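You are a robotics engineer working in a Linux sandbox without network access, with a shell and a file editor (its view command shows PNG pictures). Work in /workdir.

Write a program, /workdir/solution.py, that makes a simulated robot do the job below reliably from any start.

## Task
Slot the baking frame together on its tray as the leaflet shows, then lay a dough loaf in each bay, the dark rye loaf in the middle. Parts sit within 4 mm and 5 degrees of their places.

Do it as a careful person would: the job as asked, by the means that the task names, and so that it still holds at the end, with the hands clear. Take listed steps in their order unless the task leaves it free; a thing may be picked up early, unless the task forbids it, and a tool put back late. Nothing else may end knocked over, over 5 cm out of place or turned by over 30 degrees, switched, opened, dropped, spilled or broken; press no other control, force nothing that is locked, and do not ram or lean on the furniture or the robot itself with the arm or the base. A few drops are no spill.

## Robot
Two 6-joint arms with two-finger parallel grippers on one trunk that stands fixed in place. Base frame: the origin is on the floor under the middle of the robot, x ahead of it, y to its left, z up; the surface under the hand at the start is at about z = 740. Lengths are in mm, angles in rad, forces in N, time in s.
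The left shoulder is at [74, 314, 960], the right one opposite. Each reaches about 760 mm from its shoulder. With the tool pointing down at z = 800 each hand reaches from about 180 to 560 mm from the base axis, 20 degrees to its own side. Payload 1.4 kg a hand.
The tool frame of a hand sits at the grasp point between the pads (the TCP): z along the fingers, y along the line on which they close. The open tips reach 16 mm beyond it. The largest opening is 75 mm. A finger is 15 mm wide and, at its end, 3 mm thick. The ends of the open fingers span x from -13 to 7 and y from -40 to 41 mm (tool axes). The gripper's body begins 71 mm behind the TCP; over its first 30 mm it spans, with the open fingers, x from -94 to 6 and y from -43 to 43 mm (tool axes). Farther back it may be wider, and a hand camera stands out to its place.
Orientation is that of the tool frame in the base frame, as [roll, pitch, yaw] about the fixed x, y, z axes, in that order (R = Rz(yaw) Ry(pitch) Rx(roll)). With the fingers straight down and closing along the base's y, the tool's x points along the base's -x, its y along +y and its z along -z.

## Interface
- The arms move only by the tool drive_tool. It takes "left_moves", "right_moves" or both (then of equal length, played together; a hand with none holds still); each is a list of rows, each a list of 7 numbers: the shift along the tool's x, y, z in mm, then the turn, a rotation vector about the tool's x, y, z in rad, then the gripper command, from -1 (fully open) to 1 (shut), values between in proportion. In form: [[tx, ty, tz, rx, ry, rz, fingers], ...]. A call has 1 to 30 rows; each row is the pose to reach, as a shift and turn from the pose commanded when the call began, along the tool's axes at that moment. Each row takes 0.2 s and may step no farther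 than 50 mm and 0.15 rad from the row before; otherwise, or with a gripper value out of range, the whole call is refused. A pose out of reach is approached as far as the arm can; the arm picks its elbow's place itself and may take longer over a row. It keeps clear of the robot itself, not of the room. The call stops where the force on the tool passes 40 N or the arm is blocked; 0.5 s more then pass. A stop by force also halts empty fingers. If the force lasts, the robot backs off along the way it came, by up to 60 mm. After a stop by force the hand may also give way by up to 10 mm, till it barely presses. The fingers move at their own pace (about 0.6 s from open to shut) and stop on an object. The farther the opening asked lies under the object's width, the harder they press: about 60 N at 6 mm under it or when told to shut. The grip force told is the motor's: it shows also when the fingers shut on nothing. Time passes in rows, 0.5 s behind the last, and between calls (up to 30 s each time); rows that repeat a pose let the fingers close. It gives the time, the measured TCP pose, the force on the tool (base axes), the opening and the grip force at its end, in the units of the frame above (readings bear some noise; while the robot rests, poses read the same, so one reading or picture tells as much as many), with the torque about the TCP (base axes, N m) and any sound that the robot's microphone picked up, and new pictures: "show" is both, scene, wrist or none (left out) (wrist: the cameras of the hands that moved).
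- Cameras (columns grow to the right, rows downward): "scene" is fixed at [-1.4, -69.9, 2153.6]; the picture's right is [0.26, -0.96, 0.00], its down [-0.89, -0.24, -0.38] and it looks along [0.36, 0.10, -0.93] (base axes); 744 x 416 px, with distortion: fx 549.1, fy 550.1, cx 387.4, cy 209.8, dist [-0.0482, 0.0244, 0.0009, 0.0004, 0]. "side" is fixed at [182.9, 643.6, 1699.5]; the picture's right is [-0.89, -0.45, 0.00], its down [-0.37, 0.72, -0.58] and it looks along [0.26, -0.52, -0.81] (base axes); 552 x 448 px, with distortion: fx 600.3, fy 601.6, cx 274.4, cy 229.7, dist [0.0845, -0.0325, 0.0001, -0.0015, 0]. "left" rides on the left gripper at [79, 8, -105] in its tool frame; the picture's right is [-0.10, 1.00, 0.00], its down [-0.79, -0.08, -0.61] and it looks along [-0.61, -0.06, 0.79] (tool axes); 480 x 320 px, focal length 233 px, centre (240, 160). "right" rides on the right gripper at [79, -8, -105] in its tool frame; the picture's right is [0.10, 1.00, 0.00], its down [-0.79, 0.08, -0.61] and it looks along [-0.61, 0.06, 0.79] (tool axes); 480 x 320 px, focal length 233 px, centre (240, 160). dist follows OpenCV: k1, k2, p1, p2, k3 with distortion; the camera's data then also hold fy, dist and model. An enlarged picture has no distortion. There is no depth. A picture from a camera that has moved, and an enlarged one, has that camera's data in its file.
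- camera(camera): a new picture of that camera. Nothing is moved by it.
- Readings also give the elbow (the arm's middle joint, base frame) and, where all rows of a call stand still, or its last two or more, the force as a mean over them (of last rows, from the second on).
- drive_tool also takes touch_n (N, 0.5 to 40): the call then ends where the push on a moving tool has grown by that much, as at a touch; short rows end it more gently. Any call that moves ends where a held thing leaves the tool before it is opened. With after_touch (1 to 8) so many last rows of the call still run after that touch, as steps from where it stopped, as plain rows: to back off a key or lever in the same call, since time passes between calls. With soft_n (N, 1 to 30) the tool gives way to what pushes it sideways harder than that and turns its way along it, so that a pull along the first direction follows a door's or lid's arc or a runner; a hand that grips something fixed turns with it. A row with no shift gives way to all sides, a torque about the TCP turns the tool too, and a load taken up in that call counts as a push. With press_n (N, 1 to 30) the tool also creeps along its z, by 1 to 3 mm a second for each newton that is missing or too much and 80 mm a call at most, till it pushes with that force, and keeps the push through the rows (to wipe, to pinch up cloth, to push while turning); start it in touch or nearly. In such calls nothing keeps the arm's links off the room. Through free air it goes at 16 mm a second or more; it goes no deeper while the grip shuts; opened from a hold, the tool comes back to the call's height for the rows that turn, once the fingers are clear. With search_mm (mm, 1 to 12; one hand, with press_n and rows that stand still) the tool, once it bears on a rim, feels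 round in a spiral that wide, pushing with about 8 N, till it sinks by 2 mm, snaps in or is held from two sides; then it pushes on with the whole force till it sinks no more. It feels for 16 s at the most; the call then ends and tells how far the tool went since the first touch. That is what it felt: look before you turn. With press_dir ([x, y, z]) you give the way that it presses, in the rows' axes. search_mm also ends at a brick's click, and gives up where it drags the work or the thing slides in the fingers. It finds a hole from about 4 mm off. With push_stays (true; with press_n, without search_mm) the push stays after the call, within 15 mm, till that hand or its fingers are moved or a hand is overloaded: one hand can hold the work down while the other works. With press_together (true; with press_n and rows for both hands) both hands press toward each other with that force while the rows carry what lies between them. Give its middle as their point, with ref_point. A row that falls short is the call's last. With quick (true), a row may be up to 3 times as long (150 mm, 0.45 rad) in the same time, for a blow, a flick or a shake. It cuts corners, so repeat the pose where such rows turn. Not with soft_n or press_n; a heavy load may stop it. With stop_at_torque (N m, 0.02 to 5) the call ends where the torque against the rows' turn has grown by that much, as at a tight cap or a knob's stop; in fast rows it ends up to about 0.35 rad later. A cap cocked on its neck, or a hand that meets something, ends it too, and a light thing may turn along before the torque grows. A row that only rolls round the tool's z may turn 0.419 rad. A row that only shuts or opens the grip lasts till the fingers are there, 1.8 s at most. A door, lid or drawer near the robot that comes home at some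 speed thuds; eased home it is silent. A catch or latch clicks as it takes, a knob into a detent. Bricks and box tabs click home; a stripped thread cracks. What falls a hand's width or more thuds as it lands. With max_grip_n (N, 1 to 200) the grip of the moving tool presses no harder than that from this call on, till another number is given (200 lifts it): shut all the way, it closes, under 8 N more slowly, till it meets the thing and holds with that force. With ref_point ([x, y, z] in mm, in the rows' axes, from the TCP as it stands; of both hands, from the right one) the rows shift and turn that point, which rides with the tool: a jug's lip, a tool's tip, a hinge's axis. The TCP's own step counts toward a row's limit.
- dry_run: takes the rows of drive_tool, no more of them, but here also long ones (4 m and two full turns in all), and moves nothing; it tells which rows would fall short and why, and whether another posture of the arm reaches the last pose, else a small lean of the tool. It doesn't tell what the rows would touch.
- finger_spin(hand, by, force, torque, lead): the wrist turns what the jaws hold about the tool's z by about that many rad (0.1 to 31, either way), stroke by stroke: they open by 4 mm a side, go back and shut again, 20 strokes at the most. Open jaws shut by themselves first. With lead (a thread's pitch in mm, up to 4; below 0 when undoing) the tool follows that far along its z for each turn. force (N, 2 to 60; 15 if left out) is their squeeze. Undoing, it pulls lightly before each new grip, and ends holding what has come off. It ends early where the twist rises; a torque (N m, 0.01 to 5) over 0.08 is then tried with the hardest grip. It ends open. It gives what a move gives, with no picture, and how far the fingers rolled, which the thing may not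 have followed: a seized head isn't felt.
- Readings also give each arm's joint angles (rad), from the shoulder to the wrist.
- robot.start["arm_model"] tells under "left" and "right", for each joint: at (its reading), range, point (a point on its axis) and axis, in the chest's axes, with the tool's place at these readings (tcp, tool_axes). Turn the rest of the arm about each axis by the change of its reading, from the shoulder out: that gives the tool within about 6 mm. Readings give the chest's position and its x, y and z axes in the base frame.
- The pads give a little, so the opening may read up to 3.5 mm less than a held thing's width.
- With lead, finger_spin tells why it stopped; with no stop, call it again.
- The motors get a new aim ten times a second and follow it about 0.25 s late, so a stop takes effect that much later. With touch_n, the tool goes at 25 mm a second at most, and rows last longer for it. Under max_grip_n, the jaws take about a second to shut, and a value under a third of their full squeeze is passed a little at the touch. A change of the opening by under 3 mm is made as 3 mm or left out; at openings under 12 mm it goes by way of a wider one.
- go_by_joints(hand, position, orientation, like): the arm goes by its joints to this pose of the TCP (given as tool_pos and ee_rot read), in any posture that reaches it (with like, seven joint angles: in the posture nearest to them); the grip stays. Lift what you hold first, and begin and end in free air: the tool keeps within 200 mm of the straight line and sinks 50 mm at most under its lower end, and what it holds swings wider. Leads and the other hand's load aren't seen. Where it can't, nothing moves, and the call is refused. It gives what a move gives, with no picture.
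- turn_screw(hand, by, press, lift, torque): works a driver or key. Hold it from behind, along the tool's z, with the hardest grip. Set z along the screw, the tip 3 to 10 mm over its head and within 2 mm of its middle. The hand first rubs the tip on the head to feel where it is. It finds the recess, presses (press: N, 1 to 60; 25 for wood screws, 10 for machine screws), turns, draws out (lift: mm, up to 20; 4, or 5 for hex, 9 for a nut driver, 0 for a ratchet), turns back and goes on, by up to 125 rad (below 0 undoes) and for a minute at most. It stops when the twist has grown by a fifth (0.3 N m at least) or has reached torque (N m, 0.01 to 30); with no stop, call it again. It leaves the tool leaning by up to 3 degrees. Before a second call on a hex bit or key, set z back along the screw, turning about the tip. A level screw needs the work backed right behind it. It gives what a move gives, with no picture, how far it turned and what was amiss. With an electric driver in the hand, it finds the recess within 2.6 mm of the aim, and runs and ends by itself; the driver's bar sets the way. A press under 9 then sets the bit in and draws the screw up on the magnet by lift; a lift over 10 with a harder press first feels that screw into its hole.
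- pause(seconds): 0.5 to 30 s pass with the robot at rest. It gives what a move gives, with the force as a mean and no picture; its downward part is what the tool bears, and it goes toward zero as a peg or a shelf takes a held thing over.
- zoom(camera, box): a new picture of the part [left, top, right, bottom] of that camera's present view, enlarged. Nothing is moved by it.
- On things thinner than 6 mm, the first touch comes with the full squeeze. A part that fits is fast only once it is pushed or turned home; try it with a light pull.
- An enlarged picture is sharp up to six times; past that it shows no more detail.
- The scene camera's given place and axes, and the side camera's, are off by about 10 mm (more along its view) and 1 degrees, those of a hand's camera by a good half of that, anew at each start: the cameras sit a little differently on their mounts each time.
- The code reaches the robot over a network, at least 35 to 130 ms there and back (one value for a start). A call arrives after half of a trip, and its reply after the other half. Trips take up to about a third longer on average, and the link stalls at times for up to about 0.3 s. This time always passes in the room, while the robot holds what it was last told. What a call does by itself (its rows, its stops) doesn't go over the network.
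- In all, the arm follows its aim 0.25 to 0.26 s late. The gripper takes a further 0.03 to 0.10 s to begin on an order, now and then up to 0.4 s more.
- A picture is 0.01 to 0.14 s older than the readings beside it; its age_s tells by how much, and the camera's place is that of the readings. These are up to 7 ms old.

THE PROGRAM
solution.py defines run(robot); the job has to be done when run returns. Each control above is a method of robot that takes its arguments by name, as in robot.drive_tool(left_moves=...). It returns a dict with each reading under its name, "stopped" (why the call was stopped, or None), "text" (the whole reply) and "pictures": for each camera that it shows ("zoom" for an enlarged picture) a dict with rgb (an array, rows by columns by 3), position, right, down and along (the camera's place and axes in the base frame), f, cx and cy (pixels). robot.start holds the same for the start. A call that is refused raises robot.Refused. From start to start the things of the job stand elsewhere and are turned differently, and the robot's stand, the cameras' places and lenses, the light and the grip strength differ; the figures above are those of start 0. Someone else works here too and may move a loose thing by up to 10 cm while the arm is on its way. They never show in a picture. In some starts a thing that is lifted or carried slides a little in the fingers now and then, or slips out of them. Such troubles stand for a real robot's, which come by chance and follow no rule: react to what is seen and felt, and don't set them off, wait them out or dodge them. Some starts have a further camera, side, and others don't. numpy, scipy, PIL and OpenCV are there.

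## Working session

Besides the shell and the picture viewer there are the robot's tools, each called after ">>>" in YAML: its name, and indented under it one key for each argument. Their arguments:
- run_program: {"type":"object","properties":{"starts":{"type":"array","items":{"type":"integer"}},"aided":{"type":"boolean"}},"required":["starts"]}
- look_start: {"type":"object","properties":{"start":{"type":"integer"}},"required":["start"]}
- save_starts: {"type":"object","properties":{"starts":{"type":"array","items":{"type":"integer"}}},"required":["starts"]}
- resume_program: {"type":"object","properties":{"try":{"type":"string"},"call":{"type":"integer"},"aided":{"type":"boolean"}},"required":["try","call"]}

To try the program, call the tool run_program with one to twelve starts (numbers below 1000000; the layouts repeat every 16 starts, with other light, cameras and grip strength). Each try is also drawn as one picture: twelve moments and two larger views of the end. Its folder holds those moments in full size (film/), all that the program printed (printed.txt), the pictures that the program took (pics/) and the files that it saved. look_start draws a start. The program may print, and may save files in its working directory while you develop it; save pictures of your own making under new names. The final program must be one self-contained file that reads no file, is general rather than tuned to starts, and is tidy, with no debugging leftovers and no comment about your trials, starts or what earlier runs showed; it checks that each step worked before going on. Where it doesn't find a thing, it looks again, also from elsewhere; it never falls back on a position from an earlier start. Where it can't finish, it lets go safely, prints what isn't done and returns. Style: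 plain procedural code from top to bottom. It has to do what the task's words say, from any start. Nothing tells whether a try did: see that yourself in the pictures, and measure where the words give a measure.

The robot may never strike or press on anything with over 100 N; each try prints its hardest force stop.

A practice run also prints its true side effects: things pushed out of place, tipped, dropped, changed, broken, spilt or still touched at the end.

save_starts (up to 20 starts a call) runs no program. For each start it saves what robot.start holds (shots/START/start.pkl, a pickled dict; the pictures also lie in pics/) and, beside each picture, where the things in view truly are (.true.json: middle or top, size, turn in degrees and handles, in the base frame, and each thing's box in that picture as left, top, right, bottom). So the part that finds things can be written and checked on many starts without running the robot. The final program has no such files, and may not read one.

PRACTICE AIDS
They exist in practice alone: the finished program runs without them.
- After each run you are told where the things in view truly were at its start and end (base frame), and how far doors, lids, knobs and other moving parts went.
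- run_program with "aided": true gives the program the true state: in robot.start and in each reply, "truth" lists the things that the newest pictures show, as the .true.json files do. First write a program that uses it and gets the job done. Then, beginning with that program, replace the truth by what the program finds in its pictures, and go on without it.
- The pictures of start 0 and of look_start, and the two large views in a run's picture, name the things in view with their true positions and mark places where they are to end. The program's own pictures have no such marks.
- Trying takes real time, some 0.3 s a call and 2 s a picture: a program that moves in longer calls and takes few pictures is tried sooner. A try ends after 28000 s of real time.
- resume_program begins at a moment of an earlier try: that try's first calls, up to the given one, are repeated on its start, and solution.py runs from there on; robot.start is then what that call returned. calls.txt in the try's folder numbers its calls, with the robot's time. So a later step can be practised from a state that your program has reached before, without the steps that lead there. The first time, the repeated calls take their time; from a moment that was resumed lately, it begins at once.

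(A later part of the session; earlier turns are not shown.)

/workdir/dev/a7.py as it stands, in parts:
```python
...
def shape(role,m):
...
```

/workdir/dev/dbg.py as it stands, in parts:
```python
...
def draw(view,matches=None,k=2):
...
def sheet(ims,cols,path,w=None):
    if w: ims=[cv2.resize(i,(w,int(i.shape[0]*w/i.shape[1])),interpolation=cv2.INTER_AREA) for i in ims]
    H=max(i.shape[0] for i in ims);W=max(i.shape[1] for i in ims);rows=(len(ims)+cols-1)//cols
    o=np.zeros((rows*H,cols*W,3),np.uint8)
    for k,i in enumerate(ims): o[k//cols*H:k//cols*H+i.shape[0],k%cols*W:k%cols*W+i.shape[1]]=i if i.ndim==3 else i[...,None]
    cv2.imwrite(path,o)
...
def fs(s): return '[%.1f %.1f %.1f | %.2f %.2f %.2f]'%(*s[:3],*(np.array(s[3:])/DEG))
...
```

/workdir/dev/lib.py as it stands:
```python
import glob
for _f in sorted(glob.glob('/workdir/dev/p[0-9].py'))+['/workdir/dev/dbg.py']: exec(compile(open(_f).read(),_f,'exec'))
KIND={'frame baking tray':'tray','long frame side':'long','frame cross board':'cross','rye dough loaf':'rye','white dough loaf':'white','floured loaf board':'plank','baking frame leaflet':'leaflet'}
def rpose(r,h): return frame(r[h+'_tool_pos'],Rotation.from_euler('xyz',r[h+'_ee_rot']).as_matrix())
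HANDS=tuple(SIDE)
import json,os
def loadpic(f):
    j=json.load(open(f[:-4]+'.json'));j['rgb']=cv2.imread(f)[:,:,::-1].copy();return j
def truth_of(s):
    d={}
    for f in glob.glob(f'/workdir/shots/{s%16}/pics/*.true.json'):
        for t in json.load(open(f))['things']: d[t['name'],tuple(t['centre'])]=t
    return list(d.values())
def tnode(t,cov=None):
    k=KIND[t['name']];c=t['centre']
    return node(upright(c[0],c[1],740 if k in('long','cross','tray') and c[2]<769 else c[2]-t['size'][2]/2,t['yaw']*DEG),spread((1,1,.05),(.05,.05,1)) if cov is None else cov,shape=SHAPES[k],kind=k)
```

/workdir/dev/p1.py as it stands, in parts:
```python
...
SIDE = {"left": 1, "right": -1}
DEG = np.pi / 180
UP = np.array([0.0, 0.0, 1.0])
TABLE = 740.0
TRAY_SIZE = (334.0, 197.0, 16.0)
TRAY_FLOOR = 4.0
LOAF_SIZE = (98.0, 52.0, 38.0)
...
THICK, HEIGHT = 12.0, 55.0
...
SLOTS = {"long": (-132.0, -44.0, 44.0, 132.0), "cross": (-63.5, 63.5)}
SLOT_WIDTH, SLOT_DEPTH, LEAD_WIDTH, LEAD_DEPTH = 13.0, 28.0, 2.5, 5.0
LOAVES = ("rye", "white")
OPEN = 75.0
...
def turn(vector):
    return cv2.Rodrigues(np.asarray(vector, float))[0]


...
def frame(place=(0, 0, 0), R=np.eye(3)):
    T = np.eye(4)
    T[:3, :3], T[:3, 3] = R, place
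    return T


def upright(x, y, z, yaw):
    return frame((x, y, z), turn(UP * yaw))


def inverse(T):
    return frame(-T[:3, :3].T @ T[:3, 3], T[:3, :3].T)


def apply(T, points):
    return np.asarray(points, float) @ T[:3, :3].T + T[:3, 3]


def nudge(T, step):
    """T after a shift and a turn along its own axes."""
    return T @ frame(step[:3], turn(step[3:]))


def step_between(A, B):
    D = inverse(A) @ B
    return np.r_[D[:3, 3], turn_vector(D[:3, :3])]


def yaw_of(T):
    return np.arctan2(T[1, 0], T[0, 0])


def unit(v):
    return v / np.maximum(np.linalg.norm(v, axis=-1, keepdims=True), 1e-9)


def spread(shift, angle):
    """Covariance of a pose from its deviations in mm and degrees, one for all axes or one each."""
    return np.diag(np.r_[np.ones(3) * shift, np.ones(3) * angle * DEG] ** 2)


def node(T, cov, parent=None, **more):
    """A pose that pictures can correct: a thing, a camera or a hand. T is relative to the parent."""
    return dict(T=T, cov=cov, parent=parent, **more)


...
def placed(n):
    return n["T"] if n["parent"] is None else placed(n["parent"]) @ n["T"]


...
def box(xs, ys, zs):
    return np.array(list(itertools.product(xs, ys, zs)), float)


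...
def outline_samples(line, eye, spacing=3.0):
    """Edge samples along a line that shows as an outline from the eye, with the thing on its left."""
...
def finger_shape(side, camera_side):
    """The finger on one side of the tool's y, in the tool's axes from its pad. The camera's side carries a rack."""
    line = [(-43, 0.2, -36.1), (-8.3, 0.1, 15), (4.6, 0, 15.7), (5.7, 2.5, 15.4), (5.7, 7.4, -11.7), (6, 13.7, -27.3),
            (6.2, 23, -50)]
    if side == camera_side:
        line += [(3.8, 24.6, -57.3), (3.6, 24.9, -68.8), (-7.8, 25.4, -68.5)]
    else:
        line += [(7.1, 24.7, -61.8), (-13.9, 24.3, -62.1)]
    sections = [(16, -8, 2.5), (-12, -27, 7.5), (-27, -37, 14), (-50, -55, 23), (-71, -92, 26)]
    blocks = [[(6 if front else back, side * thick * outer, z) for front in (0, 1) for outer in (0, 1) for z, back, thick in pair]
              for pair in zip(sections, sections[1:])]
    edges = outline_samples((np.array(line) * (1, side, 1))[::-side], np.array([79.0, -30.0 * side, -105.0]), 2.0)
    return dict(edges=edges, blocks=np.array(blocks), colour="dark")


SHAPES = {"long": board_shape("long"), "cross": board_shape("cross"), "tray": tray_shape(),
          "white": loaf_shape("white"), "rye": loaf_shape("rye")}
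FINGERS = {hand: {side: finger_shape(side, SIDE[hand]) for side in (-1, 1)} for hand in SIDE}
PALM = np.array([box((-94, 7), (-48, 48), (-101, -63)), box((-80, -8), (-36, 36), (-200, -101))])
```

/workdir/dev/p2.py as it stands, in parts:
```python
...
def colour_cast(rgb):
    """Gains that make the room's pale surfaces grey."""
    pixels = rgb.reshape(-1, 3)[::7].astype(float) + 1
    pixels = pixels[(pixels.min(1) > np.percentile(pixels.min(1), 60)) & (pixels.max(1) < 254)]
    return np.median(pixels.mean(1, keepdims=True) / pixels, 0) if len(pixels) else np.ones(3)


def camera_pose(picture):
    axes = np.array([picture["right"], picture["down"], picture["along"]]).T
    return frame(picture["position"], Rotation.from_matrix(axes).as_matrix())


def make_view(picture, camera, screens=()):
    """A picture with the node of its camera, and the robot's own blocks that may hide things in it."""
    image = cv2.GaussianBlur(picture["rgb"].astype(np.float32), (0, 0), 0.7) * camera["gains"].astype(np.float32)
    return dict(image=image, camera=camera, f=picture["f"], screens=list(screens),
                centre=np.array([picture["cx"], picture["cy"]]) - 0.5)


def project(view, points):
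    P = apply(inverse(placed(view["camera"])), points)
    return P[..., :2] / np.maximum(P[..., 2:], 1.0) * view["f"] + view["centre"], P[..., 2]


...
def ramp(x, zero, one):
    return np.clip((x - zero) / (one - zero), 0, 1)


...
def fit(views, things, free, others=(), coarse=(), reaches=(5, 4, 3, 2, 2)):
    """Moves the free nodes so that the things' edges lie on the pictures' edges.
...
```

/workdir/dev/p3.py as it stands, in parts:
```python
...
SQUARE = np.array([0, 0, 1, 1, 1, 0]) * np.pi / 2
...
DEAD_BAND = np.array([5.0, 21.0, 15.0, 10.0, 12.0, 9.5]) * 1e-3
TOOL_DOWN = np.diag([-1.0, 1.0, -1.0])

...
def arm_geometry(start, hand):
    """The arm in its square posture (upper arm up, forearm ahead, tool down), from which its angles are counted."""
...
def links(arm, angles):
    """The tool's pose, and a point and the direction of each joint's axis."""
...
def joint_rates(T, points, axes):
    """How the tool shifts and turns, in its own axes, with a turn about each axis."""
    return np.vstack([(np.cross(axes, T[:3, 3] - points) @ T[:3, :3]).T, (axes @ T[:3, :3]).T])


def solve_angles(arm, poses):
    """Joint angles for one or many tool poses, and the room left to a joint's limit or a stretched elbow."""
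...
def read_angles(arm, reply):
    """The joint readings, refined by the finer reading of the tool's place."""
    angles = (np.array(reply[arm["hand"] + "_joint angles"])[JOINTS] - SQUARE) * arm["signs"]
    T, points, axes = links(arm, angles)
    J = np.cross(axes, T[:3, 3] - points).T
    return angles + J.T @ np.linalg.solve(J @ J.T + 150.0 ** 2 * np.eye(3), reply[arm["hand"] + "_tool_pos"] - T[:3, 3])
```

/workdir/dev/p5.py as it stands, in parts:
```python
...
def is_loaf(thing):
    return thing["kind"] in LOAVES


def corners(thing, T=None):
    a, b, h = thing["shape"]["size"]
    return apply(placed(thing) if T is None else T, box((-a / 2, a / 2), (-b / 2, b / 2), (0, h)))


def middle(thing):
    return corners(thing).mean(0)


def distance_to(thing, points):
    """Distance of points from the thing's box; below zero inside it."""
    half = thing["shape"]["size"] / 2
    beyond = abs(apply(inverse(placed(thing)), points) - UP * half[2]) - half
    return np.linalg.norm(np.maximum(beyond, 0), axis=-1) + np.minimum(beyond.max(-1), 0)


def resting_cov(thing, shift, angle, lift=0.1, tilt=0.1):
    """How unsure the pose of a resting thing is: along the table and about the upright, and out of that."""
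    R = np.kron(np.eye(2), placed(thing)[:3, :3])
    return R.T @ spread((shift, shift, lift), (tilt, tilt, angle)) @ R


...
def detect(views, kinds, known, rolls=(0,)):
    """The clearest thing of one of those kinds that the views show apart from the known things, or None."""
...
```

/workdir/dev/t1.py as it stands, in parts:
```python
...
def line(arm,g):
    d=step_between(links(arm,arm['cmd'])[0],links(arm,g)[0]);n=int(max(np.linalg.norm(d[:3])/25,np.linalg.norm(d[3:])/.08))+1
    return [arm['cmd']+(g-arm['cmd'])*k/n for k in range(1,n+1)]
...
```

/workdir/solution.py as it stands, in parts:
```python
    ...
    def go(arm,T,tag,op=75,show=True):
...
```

View /workdir/v/a.png

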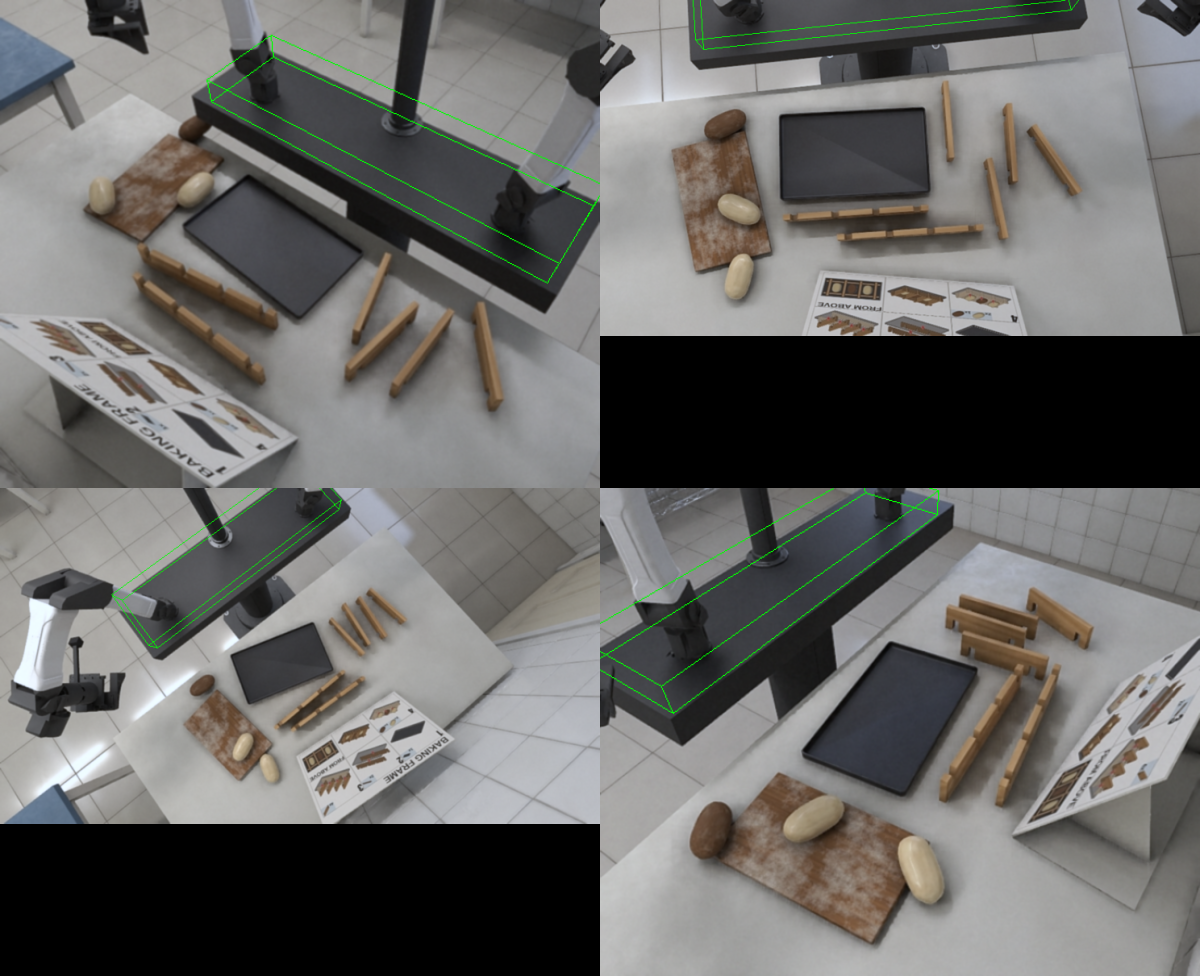

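```bash
cd /workdir
cat >> dev/p1.py <<'E'
HAND_CAMERA = box((62, 98), (-24, 24), (-124, -88))
BEAM = box((-80, 160), (-420, 420), (-127, -67))
E
cat >> dev/p3.py <<'E'


# ---------------------------------------------------------------- where the hand truly is

# The arm's errors: its stand (shift, turn), the tool (shift, turn), joint offsets, give under load, backlash.
ERROR_SPREAD = np.r_[[12, 12, 6], [0.012] * 3, [1] * 3, [0.004] * 3, [0.02] * 6, [0.001] * 3, [0.015] * 3, 0.0015]
TOOL_ERROR = slice(6, 12)


def error_rates(arm, angles):
    """The tool's pose as read at these angles, and how each of the arm's errors shifts and turns it."""
    T, points, axes = links(arm, angles)
    J = joint_rates(T, points, axes)
    weights = [(1, 10, points[1:3].mean(0)), (2, 10, points[2:4].mean(0)), (3, 4, points[4]), (5, 9, apply(T, (-35, 0, -110)))]
    load = [sum(w * np.cross(UP, at - points[j]) @ axes[j] for k, w, at in weights if k >= j) / 1000 for j in range(6)]
    stand = np.hstack([np.eye(6)[:, :3] @ T[:3, :3].T, joint_rates(T, np.tile(WORK_MIDDLE, (3, 1)), np.eye(3))])
    return T, np.hstack([stand, np.eye(6), J, J * load, J @ arm["way"][:, None]])


def true_pose(arm, angles):
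    T, rates = error_rates(arm, angles)
    return nudge(T, rates @ arm["error"])


def angles_for(arm, pose):
    """The joint readings at which the tool truly has this pose, and the room left to the arm's limits."""
    angles, room = solve_angles(arm, pose)
    for _ in range(3):
        angles, room = solve_angles(arm, pose @ inverse(nudge(np.eye(4), error_rates(arm, angles)[1] @ arm["error"])))
    return angles, room


def expect_tool(arm):
    """Sets the tool's node to what the readings and the errors learnt so far tell."""
    rates = error_rates(arm, arm["angles"])[1]
    arm["tool"].update(T=true_pose(arm, arm["angles"]), cov=rates @ arm["error_cov"] @ rates.T + spread(0.25, 0.06))


def learn_errors(arm, seen_cov):
    """Takes the tool's node, as the pictures corrected it, into the arm's errors."""
    rates = error_rates(arm, arm["angles"])[1]
    gain = arm["error_cov"] @ rates.T @ np.linalg.inv(arm["tool"]["cov"])
    arm["error"] = arm["error"] + gain @ step_between(true_pose(arm, arm["angles"]), arm["tool"]["T"])
    arm["error_cov"] = arm["error_cov"] + gain @ (seen_cov - arm["tool"]["cov"]) @ gain.T


def make_arm(start, hand):
    arm = arm_geometry(start, hand)
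    angles, picture = read_angles(arm, start), start["pictures"][hand]
    tool = node(links(arm, angles)[0], None)
    camera = node(inverse(tool["T"]) @ camera_pose(picture), spread((4, 4, 8), 0.35), tool, gains=colour_cast(picture["rgb"]))
    arm.update(angles=angles, command=angles, anchored=False, way=np.zeros(6), band=DEAD_BAND, sag=SAG, opening=OPEN,
               width=start[hand + "_grip_width"], error=0 * ERROR_SPREAD, error_cov=np.diag(ERROR_SPREAD ** 2),
               tool=tool, camera=camera, held=None)
    return arm


def gripper_blocks(hand, width):
    return np.vstack([FINGERS[hand][side]["blocks"] + (0, side * width / 2, 0) for side in (-1, 1)] + [PALM])


def arm_blocks(arm):
    """Blocks that enclose the gripper, its camera and the arm's links."""
    blocks = list(apply(arm["tool"]["T"], np.vstack([gripper_blocks(arm["hand"], arm["width"]), [HAND_CAMERA]])))
    _, points, axes = links(arm, arm["angles"])
    points = points + arm["error"][:3]
    rod = apply(arm["tool"]["T"], [(80, 0, -115), (-20, 0, -140)])
    for a, b, r in ((*points[0:2], 40), (*points[1:3], 45), (*points[2:4], 55), (*points[3:5], 45), (*rod, 10)):
        along = unit(b - a)
        across = unit(np.cross(along, axes[1] + 0.01))
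        blocks.append(a + box((-r, np.linalg.norm(b - a) + r), (-r, r), (-r, r)) @ [along, across, np.cross(along, across)])
    return blocks
E
sed -i 's/^TOOL_DOWN = /SAG = np.array([0.0, -4.0, 0.0, 0.0, 0.0, 0.0]) * 1e-3\nTOOL_DOWN = /' dev/p3.py
sed -i 's/^TRAY_SIZE = /WORK_MIDDLE = np.array([440.0, 0.0, TABLE])\nTRAY_SIZE = /' dev/p1.py
cat > dev/p4.py <<'E'


# ---------------------------------------------------------------- arm motion

CLEAR = TABLE + TRAY_FLOOR + HEIGHT + 16


def raised(T, height):
    return frame(UP * height) @ T


def tool_pose(x, y, z, heading, tilt=0.0, lean=0.0):
    """The tool pointing down, its camera behind; tilt swings the tips ahead, lean to the left."""
    return frame((x, y, z), turn(UP * heading) @ turn((lean, 0, 0)) @ turn((0, -tilt, 0)) @ TOOL_DOWN)


def take_readings(arm, reply):
    angles = read_angles(arm, reply)
    arm["error_cov"][TOOL_ERROR, TOOL_ERROR] += spread(0.4, 0.08) * min(1, 0.1 + 3 * abs(angles - arm["angles"]).max())
    arm["way"] = np.where(abs(angles - arm["angles"]) > 0.002, np.sign(angles - arm["angles"]), arm["way"])
    arm.update(angles=angles, width=reply[arm["hand"] + "_grip_width"])
    expect_tool(arm)
    NOTE(arm, reply)  #DEV


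def anchor(world, arm):
    """Commands the pose that the arm has, so that the rows which follow start from a known command."""
    T = links(arm, arm["angles"])[0]
    try:
        reply = world["robot"].go_by_joints(hand=arm["hand"], position=T[:3, 3].tolist(),
                                            orientation=Rotation.from_matrix(T[:3, :3]).as_euler("xyz").tolist(),
                                            like=np.insert(arm["angles"] * arm["signs"] + SQUARE, 2, 0).tolist())
    except world["robot"].Refused:
        return
    arm.update(command=arm["angles"], anchored=True)
    take_readings(arm, reply)


def send(world, arm, commands, **options):
    """Drives through a list of joint commands. Tells whether the arm went through all of them."""
    rows = [arm["command"]]
    for command in commands:
        step = step_between(links(arm, rows[-1])[0], links(arm, command)[0])
        count = 1 + int(max(np.linalg.norm(step[:3]) / 40, np.linalg.norm(step[3:]) / 0.12))
        rows += list(np.linspace(rows[-1], command, count + 1)[1:])
    for first in range(1, len(rows), 30):
        origin, batch = links(arm, arm["command"])[0], rows[first:first + 30]
        moves = [[*step_between(origin, links(arm, c)[0]).tolist(), float(1 - 2 * arm["opening"] / OPEN)] for c in batch]
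        reply = world["robot"].drive_tool(**{arm["hand"] + "_moves": moves}, **options)
        arm["command"] = batch[-1]
        take_readings(arm, reply)
        if reply["stopped"] or abs(arm["command"] - arm["angles"]).max() > 0.12:
            arm.update(command=arm["angles"], anchored=False)
            return False
    return True


def follow(world, arm, path, free=True):
    """Goes through a list of joint angles, each joint commanded ahead by what its friction holds back."""
    last, way, commands = arm["angles"], np.zeros(6), []
    for angles in path:
        way = np.where(abs(angles - last) > 1e-4, np.sign(angles - last), way)
        if not commands:
            commands.append(last + arm["sag"] + 0.8 * way * arm["band"])
        commands.append(angles + arm["sag"] + way * arm["band"])
        last = angles
    commands = np.clip(commands + commands[-1:] * 2, arm["limits"][:, 0] + 0.005, arm["limits"][:, 1] - 0.005)
    done = send(world, arm, commands)
    if done and free:
        short = np.clip(last - arm["angles"], -0.01, 0.01)
        arm["band"] = np.clip(arm["band"] + 0.3 * short * way, 0.4 * DEAD_BAND, 1.8 * DEAD_BAND)
        arm["sag"] = np.clip(arm["sag"] + 0.3 * short * abs(way), SAG - DEAD_BAND, SAG + DEAD_BAND)
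    return done


def eased(length, pace):
    """Shares of a way of that length, row by row, with a gentle start and end."""
    t = np.linspace(0, 1, 2 + int(1.5 * length / pace))[1:]
    return t * t * (3 - 2 * t)


def slide(world, arm, pose, pace=12, free=True):
    """Moves the tool to the pose in a straight line."""
    start = true_pose(arm, arm["angles"])
    step = step_between(start, pose)
    length = max(np.linalg.norm(step[:3]), 250 * np.linalg.norm(step[3:]))
    return follow(world, arm, [angles_for(arm, nudge(start, share * step))[0] for share in eased(length, pace)], free)


def key_points(arm):
    """In the tool's axes, the corners of what it holds, or else of its fingertips."""
    if arm["held"]:
        return corners(arm["held"], arm["held"]["T"])
    return box((-20, 7), (-arm["opening"] / 2, arm["opening"] / 2), (-10, 16))


def miss(arm, pose):
    """How far the key points are from where this pose has them; height counts half."""
    points = key_points(arm)
    return np.linalg.norm((apply(pose, points) - apply(arm["tool"]["T"], points)) * (1, 1, 0.5), axis=1).max()


def settle(world, arm, pose, within):
    """Nudges the joints that are off until the readings put the tool at the pose."""
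    for _ in range(6):
        expect_tool(arm)
        if miss(arm, pose) < within:
            return
        T, points, axes = links(arm, arm["angles"])
        levers = np.linalg.norm(np.cross(axes, apply(T, key_points(arm))[:, None] - points) * (1, 1, 0.5), axis=2).max(0)
        step = angles_for(arm, pose)[0] - arm["angles"]
        effect = abs(step) * levers
        if not follow(world, arm, [arm["angles"] + step * (effect >= min(0.4 * within, effect.max()))]):
            return


def keep_clear(arm, pose):
    """The pose, moved so that the hand and its load pass over the work and in front of the robot's beam."""
    points = np.vstack([key_points(arm), gripper_blocks(arm["hand"], arm["width"]).reshape(-1, 3), HAND_CAMERA])
    pose = raised(pose, max(0, CLEAR - apply(pose, points)[:, 2].min()))
    x, y, z = apply(inverse(arm["chest"]) @ frame(-arm["error"][:3]) @ pose, points).T
    front, end, top = BEAM.max(0)
    push = (front + 18 - x) * ramp(abs(y), end + 45, end + 15) * ramp(z, top + 45, top + 15)
    return frame((max(0, push.max()), 0, 0)) @ pose


def travel(world, arm, pose):
    """Rises clear of the work and goes across to the pose, or to above it."""
    start, pose = keep_clear(arm, true_pose(arm, arm["angles"])), keep_clear(arm, pose)
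    if miss(arm, start) > 3:
        slide(world, arm, start, free=False)
    for _ in range(3):
        if not arm["anchored"]:
            anchor(world, arm)
        first, last = arm["angles"], angles_for(arm, pose)[0]
        start = true_pose(arm, first)
        path = []
        for share in eased(max(np.linalg.norm(pose[:3, 3] - start[:3, 3]), 250 * abs(last - first).max()), 32):
            plain = first + share * (last - first)
            T = true_pose(arm, plain)
            T[:3, 3] = start[:3, 3] + share * (pose[:3, 3] - start[:3, 3])
            angles, room = angles_for(arm, keep_clear(arm, T))
            path.append(angles if room > 0 else angles_for(arm, keep_clear(arm, true_pose(arm, plain)))[0])
        if follow(world, arm, path):
            return True
        if arm["held"]:
            break
    return False


def set_fingers(world, arm, opening, **options):
    arm["opening"] = opening
    send(world, arm, [arm["command"]] * 7, **options)


def park(world, arm):
    """Takes the arm aside, out of the other arm's way and of the fixed cameras' view."""
    side = SIDE[arm["hand"]]
    pose = tool_pose(170, side * 540, TABLE + 230, side * 40 * DEG)
    if miss(arm, pose) > 40:
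        travel(world, arm, pose)
E
cat >> dev/p5.py <<'E'


# ---------------------------------------------------------------- looking

PARTS = {"tray": 1, "long": 2, "cross": 4, "rye": 1, "white": 2}
QUARTERS = (box((170, 740), (-330, 560), (TABLE, TABLE + HEIGHT)), box((110, 790), (-620, -60), (TABLE, TABLE + HEIGHT)))


def screens(world, own=None):
    """The robot's blocks; of the arm whose camera looks, only its fingers and palm."""
    blocks = [apply(world["arms"][0]["chest"], BEAM) + world["arms"][0]["error"][:3]]
    for arm in world["arms"]:
        blocks += arm_blocks(arm)[:9 if arm is own else None]
    return blocks


def hand_view(world, arm):
    expect_tool(arm)
    picture = world["robot"].camera(camera=arm["hand"])["pictures"][arm["hand"]]
    return make_view(picture, arm["camera"], screens(world, arm))


def fixed_views(world, points, cameras=None):
    """An enlarged picture of the room round these points from each fixed camera."""
    views = []
    for camera in cameras or world["cameras"]:
        size = np.array(camera["whole"]["image"].shape[1::-1])
        pixels = project(camera["whole"], points)[0]
        low, high = np.clip(pixels.min(0), 0, size), np.clip(pixels.max(0), 0, size)
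        if (high - low).min() > 20:
            reply = world["robot"].zoom(camera=camera["name"], box=[int(v) for v in (*low, *high)])
            views.append(make_view(reply["pictures"]["zoom"], camera, screens(world)))
    return views


def surroundings(things, margin=30):
    return (np.vstack([corners(t) for t in things])[:, None] + box((-margin, margin), (-margin, margin), (0,))).reshape(-1, 3)


def others_than(world, *things):
    return [t for t in world["things"] if not any(t is thing for thing in things)]


def of_kind(world, *kinds):
    return [t for t in world["things"] if t["kind"] in kinds]


def leeway(thing, scale):
    """The covariance of a thing that may have moved by about that many mm, as its support lets it."""
    if is_loaf(thing):
        return spread(1.5 * scale, (5 * scale, 2 * scale, 2 * scale))
    if thing["parent"]:
        R = np.kron(np.eye(2), thing["T"][:3, :3])
        return R.T @ spread((1.5 * scale, 0.25, scale), (0.15, scale, 0.15)) @ R
    if thing["kind"] == "tray":
        return resting_cov(thing, 0.5 * scale, 0.15 * scale, 0.02, 0.01)
    return resting_cov(thing, scale, 0.5 * scale, *((0.6 * scale, 0.5 * scale) if thing.get("handled") else (0.02, 0.02)))


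def follow_thing(world, views, thing, scale):
    """Finds a thing again that may have moved by a few times that many mm."""
    thing["cov"] = leeway(thing, scale)
    fit(views, [thing], [thing], others_than(world, thing), coarse=[thing])


def look(world, arm, around=(), moved=()):
    """Corrects the hand's pose and the things' by new pictures.

    The fixed cameras join in where things to look around are given. Things that may have moved are sought widely.
    """
    views = (fixed_views(world, surroundings(around)) if around else []) + ([hand_view(world, arm)] if arm else [])
    tools = [arm["tool"]] if arm else []
    before = [t["T"] for t in world["things"]]
    for thing in moved:
        follow_thing(world, views, thing, 3)
    for thing in world["things"]:
        thing["cov"] = leeway(thing, 0.6)
    unsure = [t for t in tools if np.trace(t["cov"][:3, :3]) > 8]
    cov = fit(views, world["things"], tools + world["things"], coarse=unsure)
    for thing, T in zip(world["things"], before):
        if thing["matched"] < 0.4:
            thing["T"] = T
    LOOKED(world, arm, views, moved)  #DEV
    if arm and views[-1]["found"] > 0.5 * views[-1]["shown"]:
        learn_errors(arm, cov[:6, :6])
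    return views


def is_seen(thing):
    return thing["matched"] > 0.55 and thing["found"] > 0.4 * thing["shown"]


def lacking(world, kinds):
    return [kind for kind in kinds if len(of_kind(world, kind)) < PARTS[kind]]


def add_things(world, views, kinds):
    """Adds what the views show of the things of those kinds that are not known yet."""
    for group in (("tray",), ("long", "cross"), ("white",), ("rye",)):
        while wanted := lacking(world, [kind for kind in group if kind in kinds]):
            thing = detect(views, wanted, world["things"])
            if thing is None:
                break
            world["things"].append(thing)


def calibrate_fixed(world):
    """Finds the things in the fixed cameras' pictures, and puts those cameras right by them."""
    views, cameras = [], []
    for camera in world["cameras"]:
        own = fixed_views(world, QUARTERS[0], [camera]) + fixed_views(world, QUARTERS[1], [camera])
        solid = of_kind(world, "tray", "long", "cross")
        if solid:
            camera["cov"] = spread((12, 12, 20), 1.0)
            fit(own, solid, [camera], coarse=[camera])
            if sum(v["found"] for v in own) < 0.35 * sum(v["shown"] for v in own) + 100:
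                continue
        add_things(world, own, ("tray", "long", "cross"))
        views, cameras = views + own, cameras + [camera]
        for thing in world["things"]:
            thing["cov"] = resting_cov(thing, 15, 3, 0.02, 0.02)
        fit(views, world["things"], cameras + world["things"])
    world["cameras"] = cameras
    add_things(world, views, LOAVES)
    LOOKED(world, None, views, world["things"])  #DEV


def calibrate_mount(world, arm, views):
    """Puts the hand's camera right by the open fingers in its pictures. Tells whether both were clear."""
    fingers = [node(frame((0, side * arm["width"] / 2, 0)), None, arm["tool"], shape=FINGERS[arm["hand"]][side])
               for side in (-1, 1)]
    fit([dict(view, screens=[]) for view in views], [dict(f, shape=dict(f["shape"], blocks=PALM[:0])) for f in fingers], [arm["camera"]], coarse=[arm["camera"]])
E
cat > dev/p6.py <<'E'


# ---------------------------------------------------------------- choosing a grip

BOARD_BITE = 15.0
LOAF_GRIP_HEIGHT = 28.0
LOAF_FALL = 12.0
HALF_TURN = upright(0, 0, 0, np.pi)


def gripper_points(width):
    """Points on the edges of the fingers, the palm and the camera, in the tool's axes."""
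    blocks = np.vstack([gripper_blocks("left", width)[:9], [HAND_CAMERA]])
    return np.vstack([blocks[:, :4] * (1 - t) + blocks[:, 4:] * t for t in (0, 0.5, 1)]).reshape(-1, 3)


def grips_for(kind):
    """The ways to take such a thing: the tool in its axes before and after the fingers shut, and their cost.

    Shutting fingers swing a board from a lean into their own plane, and a loaf from a skew.
    """
    loaf = kind in LOAVES
    offsets = {"long": (0, 20, -20, 70), "cross": (20, 5, -15, -35, 40)}.get(kind, (4, 16, -10))
    grips = []
    for offset, tilt, lean, skew in itertools.product(offsets, np.array([0, 8, 16, 24, 32, 42, -8, -16]) * DEG,
                                                      np.arange(-36, 37, 6) * DEG, np.array([0, 20, -20][:3 if loaf else 1]) * DEG):
        if loaf:
            opening = OPEN if skew or not lean else 68.0
            height = LOAF_GRIP_HEIGHT - 16 * (1 - np.cos(tilt) * np.cos(lean)) + 18 * abs(np.sin(lean))
            spot = (-offset - 12 * np.sin(tilt), -(height - LOAF_SIZE[2] / 2) * np.tan(lean), height)
            held = tool_pose(*spot, 0, tilt, lean)
            take = upright(0, 0, 0, skew) @ held
        else:
            opening = THICK / np.cos(lean) + 31 * abs(np.tan(lean)) + 14
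            held = tool_pose(-offset, 0, HEIGHT - BOARD_BITE, 0, tilt)
            take = tool_pose(-offset, 0, (HEIGHT - BOARD_BITE) * np.cos(lean) + 7 * abs(np.sin(lean)), 0, tilt, lean)
        cost = ((offset - offsets[0]) / (12 if loaf else 35)) ** 2 + (tilt / 0.35) ** 2 + abs(lean) / 0.07 + abs(skew) / 0.15
        grips += [dict(take=end @ take, held=end @ held, opening=opening, cost=cost, points=gripper_points(opening))
                  for end in (np.eye(4), HALF_TURN)]
    return {key: np.array([g[key] for g in grips]) for key in grips[0]}


GRIPS = {kind: grips_for(kind) for kind in ("long", "cross", "white")}
GRIPS["rye"] = GRIPS["white"]


def pose_costs(arm, poses, points, obstacles):
    """What speaks against each of these tool poses: little room for the joints, and things in the way."""
    true = frame(-arm["error"][:3]) @ poses
    room = np.minimum(solve_angles(arm, true)[1], solve_angles(arm, raised(true, 78))[1] + 0.02)
    costs = np.where(room > 0.07, 4 * ramp(room, 0.25, 0.07) ** 2, np.inf)
    which = np.flatnonzero(room > 0.07)
    cloud = np.broadcast_to(points, (len(poses),) + points.shape[-2:])[which] @ poses[which, :3, :3].swapaxes(1, 2)
    cloud += poses[which, None, :3, 3]
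    beam = apply(inverse(arm["chest"]), cloud - arm["error"][:3])
    gaps = [cloud[..., 2] - TABLE, np.maximum(beam[..., 0] - BEAM[:, 0].max(), abs(beam[..., 1]) - BEAM[:, 1].max())
            - 8 + np.maximum(0, BEAM[:, 2].min() - 60 - beam[..., 2])]
    gaps += [distance_to(t, cloud) for t in obstacles if distance_to(t, poses[0, :3, 3]) < 190]
    gap = np.min(gaps, (0, 2), initial=99)
    costs[which] += np.where(gap > -3, 3 * (np.maximum(0, 7 - gap) / 5) ** 2, np.inf)
    return costs


def plan_move(world, thing, start, goal, snug=False):
    """The cheapest way for one hand to take the thing at start and put it at goal; its cost is infinite without one.

    A snug goal leaves the fingers just their own room, so the tool has to stand nearly upright there.
    """
    grips = GRIPS[thing["kind"]]
    obstacles = [t for t in others_than(world, thing) if t["kind"] != "tray"]
    release = gripper_points(thing["shape"]["size"][1] + 12)
    best = dict(cost=np.inf)
    for arm in world["arms"]:
        taking = grips["cost"] + pose_costs(arm, start @ grips["take"], grips["points"], obstacles)
        if snug:
            taking[(abs(grips["held"][:, 2, 1]) > 0.01) | (grips["held"][:, 2, 2] > -0.84)] = np.inf
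        which = np.flatnonzero(taking < np.inf)
        for end in (np.eye(4), HALF_TURN)[:2 * len(which)]:
            swing = np.linalg.norm(step_between(start, goal @ end)[3:]) * thing["shape"]["size"][0] / 250
            costs = taking[which] + pose_costs(arm, goal @ end @ grips["held"][which], release, [] if snug else obstacles) + swing ** 2
            if costs.min() < best["cost"]:
                best = {key: values[which[costs.argmin()]] for key, values in grips.items()}
                best.update(arm=arm, thing=thing, end=end, cost=costs.min())
    return best
E
cat > dev/a12.py <<'E'
exec(open('dev/lib.py').read())
def desc(p):
    if p['cost']==np.inf: return 'X'
    T=p['take'];e=T[0,0]<0;T=T if e else HALF_TURN@T;a=Rotation.from_matrix(T[:3,:3]@TOOL_DOWN).as_euler('ZXY',degrees=True)
    return '%s%.0f(u%.0f t%.0f%s%s)'%(p['arm']['hand'][0].upper(),p['cost'],-T[0,3],-a[2],' l%.0f'%a[1] if abs(a[1])>1 else '',' s' if abs(a[0])>1 else '')
if __name__=='__main__':
  for s in range(16):
    st=pickle.load(open(f'shots/{s}/start.pkl','rb'));W=dict(arms=[make_arm(st,h) for h in HANDS],things=[tnode(t) for t in truth_of(s) if KIND[t['name']] in SHAPES])
    T=of_kind(W,'tray')[0]['T'];T=T if T[1,0]>0 else T@HALF_TURN;done=[];o='';t0=time.time()
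    for k,g in [('long',upright(0,y,4,0)) for y in(-63.5,63.5)]+[('cross',upright(x,0,4,np.pi/2)) for x in SLOTS['long']]+[(k,upright(x,0,16,np.pi/2)) for k,x in(('white',88),('rye',0),('white',-88))]:
        C=[t for t in of_kind(W,k) if not any(t is d for d in done)]
        P=[plan_move(W,t,t['T'],T@g,k in LOAVES) for t in C];i=int(np.argmin([p['cost'] for p in P]));o+=' '+desc(P[i])
        if P[i]['cost']==np.inf: o+='['+desc(plan_move(W,C[i],C[i]['T'],upright(400,-200 if k in LOAVES else 0,840,yaw_of(C[i]['T']))))+']'
        C[i]['T']=T@g;done.append(C[i])
        if len(done) in(2,6): o+=' |'
    print(s,o,'%.0fs'%(time.time()-t0))
E
OMP_NUM_THREADS=1 python dev/a12.py
```

```text
0  L7(u-20 t-16 l-18) L9(u20 t24 l30) | L3(u20 t32) L1(u20 t16) L0(u20 t8) L0(u20 t-0) | R4(u10 t32) R1(u7 t16) X[R8(u24 t42 l6)] 0s
1  R1(u-0 t16) R6(u20 t24 l-18) | R1(u40 t8) L3(u20 t32) L0(u20 t8) L0(u20 t-0) | R0(u4 t-0) R0(u4 t-0) R3(u10 t32) 0s
2  R6(u20 t32 l-12) R11(u20 t16 l-36) | L4(u20 t42) L1(u20 t16) L0(u20 t-0) L0(u20 t8) | R3(u9 t24) R1(u6 t8) X[R10(u22 t42 l6 s)] 0s
3  R1(u-0 t-16) R6(u-0 t-8 l24) | R3(u20 t32) R3(u20 t32) L1(u20 t16) L0(u20 t8) | R0(u4 t-0) R0(u4 t-0) R2(u9 t24) 0s
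4  L0(u-0 t8) L0(u20 t8) | L7(u-35 t32) L0(u20 t-0) L0(u20 t-0) L1(u-15 t-8) | R0(u4 t-0) R0(u4 t-0) R0(u4 t-0) 1s
5  R4(u20 t16 l-12) R9(u20 t32 l-24) | L5(u20 t42) L1(u20 t16) L0(u20 t-0) L1(u20 t16) | R1(u7 t16) R0(u6 t8) R0(u4 t-0) 0s
6  R5(u-20 t-16 l12) R9(u20 t16 l-30) | R4(u40 t24 l6) L4(u40 t32) L1(u20 t16) L0(u20 t8) | R1(u7 t16) R0(u6 t8) R9(u21 t32 s) 0s
7  R3(u-20 t-16 l6) L8(u-0 t24 l24) | R8(u20 t42 l12) L1(u40 t8) L0(u20 t-0) L0(u20 t-0) | R0(u6 t8) R0(u4 t-0) R4(u1 t-16) 0s
8  L4(u20 t16 l12) L5(u-0 t16 l18) | L1(u40 t16) L0(u20 t-0) L0(u20 t-0) L0(u20 t-0) | R4(u10 t32) L1(u6 t8) R0(u4 t-0) 1s
9  R18(u70 t42 l-36) L18(u70 t24 l36) | L2(u20 t24) L1(u20 t16) L0(u20 t8) L0(u20 t8) | X[R4(u22 t32)] R4(u10 t32) R9(u21 t32 s) 0s
10  R1(u-0 t16) L4(u20 t32 l6) | L4(u20 t42) L0(u20 t8) L0(u20 t-0) L0(u20 t-0) | R0(u6 t8) R0(u4 t-0) R0(u4 t-0) 1s
11  R0(u-0 t-0) R4(u20 t24 l-6) | R4(u-15 t24 l6) L1(u5 t8) L0(u20 t-0) L0(u20 t-8) | R0(u4 t-0) X[R12(u-7 t0 l24 s)] R0(u4 t-0) 0s
12  R8(u-20 t-16 l24) R12(u20 t24 l-36) | R9(u20 t42 l18) L4(u20 t42) L1(u20 t24) L1(u40 t8) | R2(u9 t24) R0(u6 t8) X[R9(u6 t8 l-36)] 0s
13  R0(u-0 t8) R5(u-0 t8 l-18) | R2(u20 t8 l6) L4(u-15 t32) L0(u20 t-0) L0(u20 t-0) | R1(u6 t8) R0(u2 t-8) R5(u-13 t-16 s) 1s
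14  L6(u20 t16 l18) L11(u20 t24 l36) | L1(u20 t24) L0(u20 t-0) L0(u20 t8) L1(u20 t16) | R5(u22 t32) R2(u9 t24) R0(u6 t8) 0s
15  R6(u-0 t16 l-18) R9(u20 t24 l-30) | R6(u20 t42 l6) L3(u20 t32) L1(u40 t16) L1(u40 t8) | R2(u9 t24) R0(u4 t-0) X[R4(u12 t42)] 0s
```

```bash
cd /workdir && python - <<'E'
s=open('dev/p1.py').read()
a=s.index('    sections = [(16');b=s.index('    edges = outline_samples((np')
s=s[:a]+s[b:]
s=s.replace('''    return dict(edges=edges, blocks=np.array(blocks), colour="dark")

''','''    return dict(edges=edges, blocks=np.zeros((0, 8, 3)), colour="dark")


def gripper_blocks(width):
    """Nine blocks that enclose the fingers and the palm, and one for the motor, in the tool's axes."""
    sections = [(16, -8, 2.5), (-12, -27, 7.5), (-27, -37, 14), (-50, -55, 23), (-71, -92, 26)]
    fingers = [[(6 if front else back, side * (width / 2 + thick * outer), z)
                for front in (0, 1) for outer in (0, 1) for z, back, thick in pair]
               for side in (-1, 1) for pair in zip(sections, sections[1:])]
    return np.array(fingers + [box((-94, 7), (-48, 48), (-101, -63)), box((-80, -8), (-36, 36), (-200, -101))])

''')
s=s[:s.index('FINGERS = {')]+s[s.index('HAND_CAMERA ='):]
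open('dev/p1.py','w').write(s)
for f in '346':
    s=open(f'dev/p{f}.py').read()
    if f=='3': s=s[:s.index('def gripper_blocks')]+s[s.index('def arm_blocks'):]
    s=s.replace('gripper_blocks(arm["hand"], ','gripper_blocks(').replace('gripper_blocks("left", ','gripper_blocks(')
    open(f'dev/p{f}.py','w').write(s)
s=open('dev/p5.py').read()
s=s[:s.index('def calibrate_mount')]+'''def calibrate_mount(arm, pictures):
    """Puts the hand's camera right by the open fingers in its pictures. Tells whether both were clear."""
    fingers = [node(frame((0, side * OPEN / 2, 0)), None, arm["tool"], shape=finger_shape(side, SIDE[arm["hand"]]))
               for side in (-1, 1)]
    fit([make_view(p, arm["camera"]) for p in pictures], fingers, [arm["camera"]], coarse=[arm["camera"]])
    return min(f["matched"] for f in fingers) > 0.7


def lookout(arm, point, heading, tilt):
    """The reachable pose nearest to one from which the hand's camera sees the point clear of the fingers."""
    shoulder = apply(arm["chest"], arm["points"][0])
    heading += np.arctan2(*(point - shoulder)[[1, 0]])
    place = point - (30 + 200 * np.tan(tilt)) * np.array([np.cos(heading), np.sin(heading), 0])
    out = unit((place - shoulder) * (1, 1, 0))
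    for shift in sorted(range(-400, 250, 20), key=abs):
        pose = tool_pose(*(place + shift * out)[:2], TABLE + 170, heading, tilt)
        if solve_angles(arm, pose)[1] > 0.1:
            break
    return pose


def make_way(world, arm):
    for other in world["arms"]:
        if other is not arm:
            park(world, other)


def calibrate_arm(world, arm):
    """Learns the errors of the hand's camera and of the arm by looking at the work in several postures."""
    make_way(world, arm)
    side, pictures = SIDE[arm["hand"]], [world["robot"].start["pictures"][arm["hand"]]]
    tray = middle(of_kind(world, "tray")[0]) if of_kind(world, "tray") else WORK_MIDDLE
    mounted = False
    for shift, heading, tilt in (((40, 120), 0, 12), ((90, 60), -50, 10), ((40, 180), 35, 0), ((0, -20), 0, 25)):
        travel(world, arm, lookout(arm, tray + (shift[0], side * shift[1], 0), side * heading * DEG, tilt * DEG))
        if not mounted:
            pictures.append(world["robot"].camera(camera=arm["hand"])["pictures"][arm["hand"]])
            mounted = calibrate_mount(arm, pictures)
        look(world, arm)
'''
open('dev/p5.py','w').write(s)
E
cat > dev/p7.py <<'E'


# ---------------------------------------------------------------- taking and putting

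def holds(arm):
    width = arm["held"]["shape"]["size"][1]
    return 0.6 * width < arm["width"] < 1.3 * width


def let_go(arm):
    thing = arm["held"]
    thing.update(T=placed(thing), parent=None, handled=True)
    arm["held"] = None


def take(world, plan):
    """Grips the thing and lifts it. Tells whether it is in the hand."""
    arm, thing = plan["arm"], plan["thing"]
    make_way(world, arm)
    arm["opening"] = plan["opening"]
    travel(world, arm, raised(thing["T"] @ plan["take"], 60))
    look(world, arm, [thing], [thing])
    if not is_seen(thing):
        return False
    above = corners(thing)[:, 2].max() + 6 - apply(thing["T"] @ plan["take"], plan["points"])[:, 2].min()
    for height in (above, 0):
        slide(world, arm, raised(thing["T"] @ plan["take"], height), 8)
        settle(world, arm, raised(thing["T"] @ plan["take"], height), 2.0)
        look(world, arm)
        if not is_seen(thing):
            return False
    settle(world, arm, thing["T"] @ plan["take"], 1.5)
    SAY("grip miss %.1f" % miss(arm, thing["T"] @ plan["take"]))  #DEV
    set_fingers(world, arm, 0, max_grip_n=4.5 if is_loaf(thing) else 200)
    arm["held"] = thing
    thing.update(T=inverse(plan["held"]), parent=arm["tool"])
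    slide(world, arm, keep_clear(arm, arm["tool"]["T"]), 10, free=False)
    look(world, arm, [thing], [thing])
    SAY("in hand " + fs(step_between(inverse(plan["held"]), thing["T"])))  #DEV
    return holds(arm)


def put(world, plan, goal):
    """Carries the held thing to the pose that goal() tells, sets it down there and lets go."""
    arm, thing = plan["arm"], plan["thing"]
    around = [thing] + of_kind(world, "tray")

    def aim(height):
        return raised(goal() @ plan["end"], height) @ inverse(thing["T"])

    travel(world, arm, aim(0))
    look(world, arm, around, [thing])
    for height in {"long": (22, 5), "cross": (HEIGHT + 5, SLOT_DEPTH + 6)}.get(thing["kind"], (48, LOAF_FALL)):
        slide(world, arm, aim(height), 6)
        for _ in range(3):
            settle(world, arm, aim(height), 0.8)
            look(world, arm, around)
            SAY("h%d miss %.1f %s" % (height, miss(arm, aim(height)), fs(step_between(raised(goal() @ plan["end"], height), placed(thing)))))  #DEV
            if miss(arm, aim(height)) < 1.2:
                break
    if not is_loaf(thing):
        slide(world, arm, aim(-3), 4, free=False)
        look(world, arm, around)
        SAY("seated " + fs(step_between(goal() @ plan["end"], placed(thing))))  #DEV
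    set_fingers(world, arm, arm["width"] + (6 if is_loaf(thing) else 22))
    let_go(arm)
    if is_loaf(thing):
        thing["T"] = raised(thing["T"], -LOAF_FALL)
    slide(world, arm, keep_clear(arm, raised(arm["tool"]["T"], 50)), 8, free=False)
    look(world, arm, around, [thing])
    SAY("left at " + fs(step_between(goal() @ plan["end"], placed(thing))))  #DEV


# ---------------------------------------------------------------- the job

PLACES = [("long", y) for y in SLOTS["cross"]] + [("cross", x) for x in SLOTS["long"]] + [("white", 88.0), ("rye", 0.0), ("white", -88.0)]


def tray_frame(world):
    T = of_kind(world, "tray")[0]["T"]
    return upright(*T[:2, 3], TABLE + TRAY_FLOOR, yaw_of(T) % np.pi)


def place_pose(world, kind, at):
    return tray_frame(world) @ (upright(0, at, 0, 0) if kind == "long" else upright(at, 0, 0, np.pi / 2))


def run(robot):
    start = robot.start
    world = dict(robot=robot, arms=[make_arm(start, hand) for hand in SIDE], things=[], cameras=[])
    for name in ("scene", "side"):
        if name in start["pictures"]:
            picture = start["pictures"][name]
            camera = node(camera_pose(picture), spread((8, 8, 15), 0.7), name=name, gains=colour_cast(picture["rgb"]))
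            camera["whole"] = make_view(picture, camera)
            world["cameras"].append(camera)
    make_way(world, None)
    calibrate_fixed(world)
    for arm in world["arms"]:
        calibrate_arm(world, arm)
    done = []
    for kind, at in PLACES:
        loose = [t for t in others_than(world, *done) if t["kind"] == kind]
        plan = min((plan_move(world, t, t["T"], place_pose(world, kind, at), kind in LOAVES) for t in loose), key=lambda p: p["cost"])
        SAY("== %s %s %s" % (kind, at, desc(plan)))  #DEV
        if plan["cost"] == np.inf or not take(world, plan):
            print("not taken", kind)
            return
        put(world, plan, lambda: place_pose(world, kind, at))
        done.append(plan["thing"])
    make_way(world, None)
E
python - <<'E'
s=open('/workdir/dev/a12.py').read();a=s.index('def desc');b=s.index("if __name__")
open('/workdir/dev/dbg.py','a').write(s[a:b]+'''
DEV=dict(n=0,calls=0,truth=None,t=0,log=None,moves=[],looks=[])
def SAY(t):
    if DEV['log']: DEV['log'].write('c%d %s\\n'%(DEV['calls'],t));DEV['log'].flush()
def NOTE(arm,reply):
    DEV['moves'].append(dict(c=DEV['calls'],h=arm['hand'],cmd=arm['command'],q=arm['angles'],w=arm['width'],f=reply[arm['hand']+'_contact_force'],band=arm['band'],sag=arm['sag'],T=arm['tool']['T']))
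    if reply['stopped']: SAY('STOPPED '+str(reply['stopped']))
    for k in reply:
        if 'sound' in k and reply[k]: SAY('SOUND '+str(reply[k]))
def LOOKED(world,arm,views,moved):
    if not DEV['log'] or not views: return
    DEV['n']+=1;sheet([draw(v,k=1) for v in views],3,'l%03d.jpg'%DEV['calls'])
    t='  look '+' '.join('%d/%d'%(v['found'],v['shown']) for v in views)
    if arm: t+=' %s d%s'%(arm['hand'][0],fs(step_between(true_pose(arm,arm['angles']),arm['tool']['T'])))
    t+=''.join(' %s:%.2f'%(m['kind'][0],m['matched']) for m in moved)
    SAY(t)
    DEV['looks'].append(dict(c=DEV['calls'],truth=DEV['truth'],things=[(m['kind'],placed(m),m['parent'] is not None) for m in world['things']],cams=[placed(v['camera']) for v in views],tool=arm and arm['tool']['T']))
class Spy:
    def __init__(s,r): s.r=r;s.start=r.start;s.Refused=r.Refused
    def __getattr__(s,n):
        def f(**k):
            DEV['calls']+=1;r=getattr(s.r,n)(**k);DEV['t']=r.get('time_s',DEV['t'])
            if r.get('truth') and (n=='zoom' and k['camera']=='scene'): DEV['truth']=r['truth']
            return r
        return f
if 'run' in globals():
    _run=run
    def run(robot):
        DEV['log']=open('log.txt','w');t=time.time()
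        try: _run(Spy(robot))
        finally: pickle.dump((DEV['moves'],DEV['looks']),open('log.pkl','wb'));print('calls',DEV['calls'],'real %.0f'%(time.time()-t))
''')
open('/workdir/dev/a12.py','w').write(s[:a]+s[b:])
E
cat > dev/build.sh <<'E'
cd /workdir; if [ "$1" = final ]; then cat dev/p[0-9].py | grep -v '#DEV' > solution.py; else cat dev/p[0-9].py dev/dbg.py > solution.py; fi; python -c "import solution" && wc -l solution.py
E
sh dev/build.sh
```

```text
1279 solution.py
```

>>> run_program:
  starts: [10]
  aided: true

```text
start 10: the program ran to its end; ended at 811 s after 614 calls; force stops 1, the hardest at 42 N; side effects: frame loaf0 broken; frame loaf2 broken; picture: runs/009_start10/film.png
truly, at the start (base frame, mm): frame baking tray middle [369.0, -30.0, 748.0], turned -88.0 degrees; long frame side middle [499.0, -71.0, 767.0], turned -90.0 degrees; long frame side middle [539.0, -8.0, 767.0], turned -86.0 degrees; frame cross board middle [426.0, 176.0, 767.0], turned -1.0 degrees; frame cross board middle [383.0, 236.0, 767.0], turned -2.0 degrees; frame cross board middle [316.0, 285.0, 767.0], turned 2.0 degrees; frame cross board middle [398.0, 368.0, 767.0], turned 19.0 degrees; rye dough loaf middle [286.0, -309.0, 771.0], turned 141.0 degrees; white dough loaf middle [419.0, -330.0, 771.0], turned 13.0 degrees; white dough loaf middle [482.0, -445.0, 771.0], turned 102.0 degrees; floured loaf board middle [398.0, -379.0, 746.0], turned -88.0 degrees; baking frame leaflet middle [713.0, -117.0, 873.0], turned -103.0 degrees
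truly, at the end (base frame, mm): frame baking tray middle [370.0, -31.0, 748.0], turned -88.0 degrees; long frame side middle [432.0, -33.0, 771.0], turned -88.0 degrees; long frame side middle [305.0, -38.0, 771.0], turned -88.0 degrees; frame cross board middle [374.0, -168.0, 771.0], turned 2.0 degrees; frame cross board middle [367.0, 8.0, 771.0], turned 2.0 degrees; frame cross board middle [371.0, -79.0, 772.0], turned 2.0 degrees; frame cross board middle [364.0, 96.0, 771.0], turned 2.0 degrees; rye dough loaf middle [363.0, -31.0, 763.0], turned -163.0 degrees; white dough loaf middle [359.0, 61.0, 763.0], turned 7.0 degrees; white dough loaf middle [365.0, -143.0, 767.0], turned -177.0 degrees; floured loaf board middle [398.0, -379.0, 746.0], turned -88.0 degrees
calls 614 real 890
```

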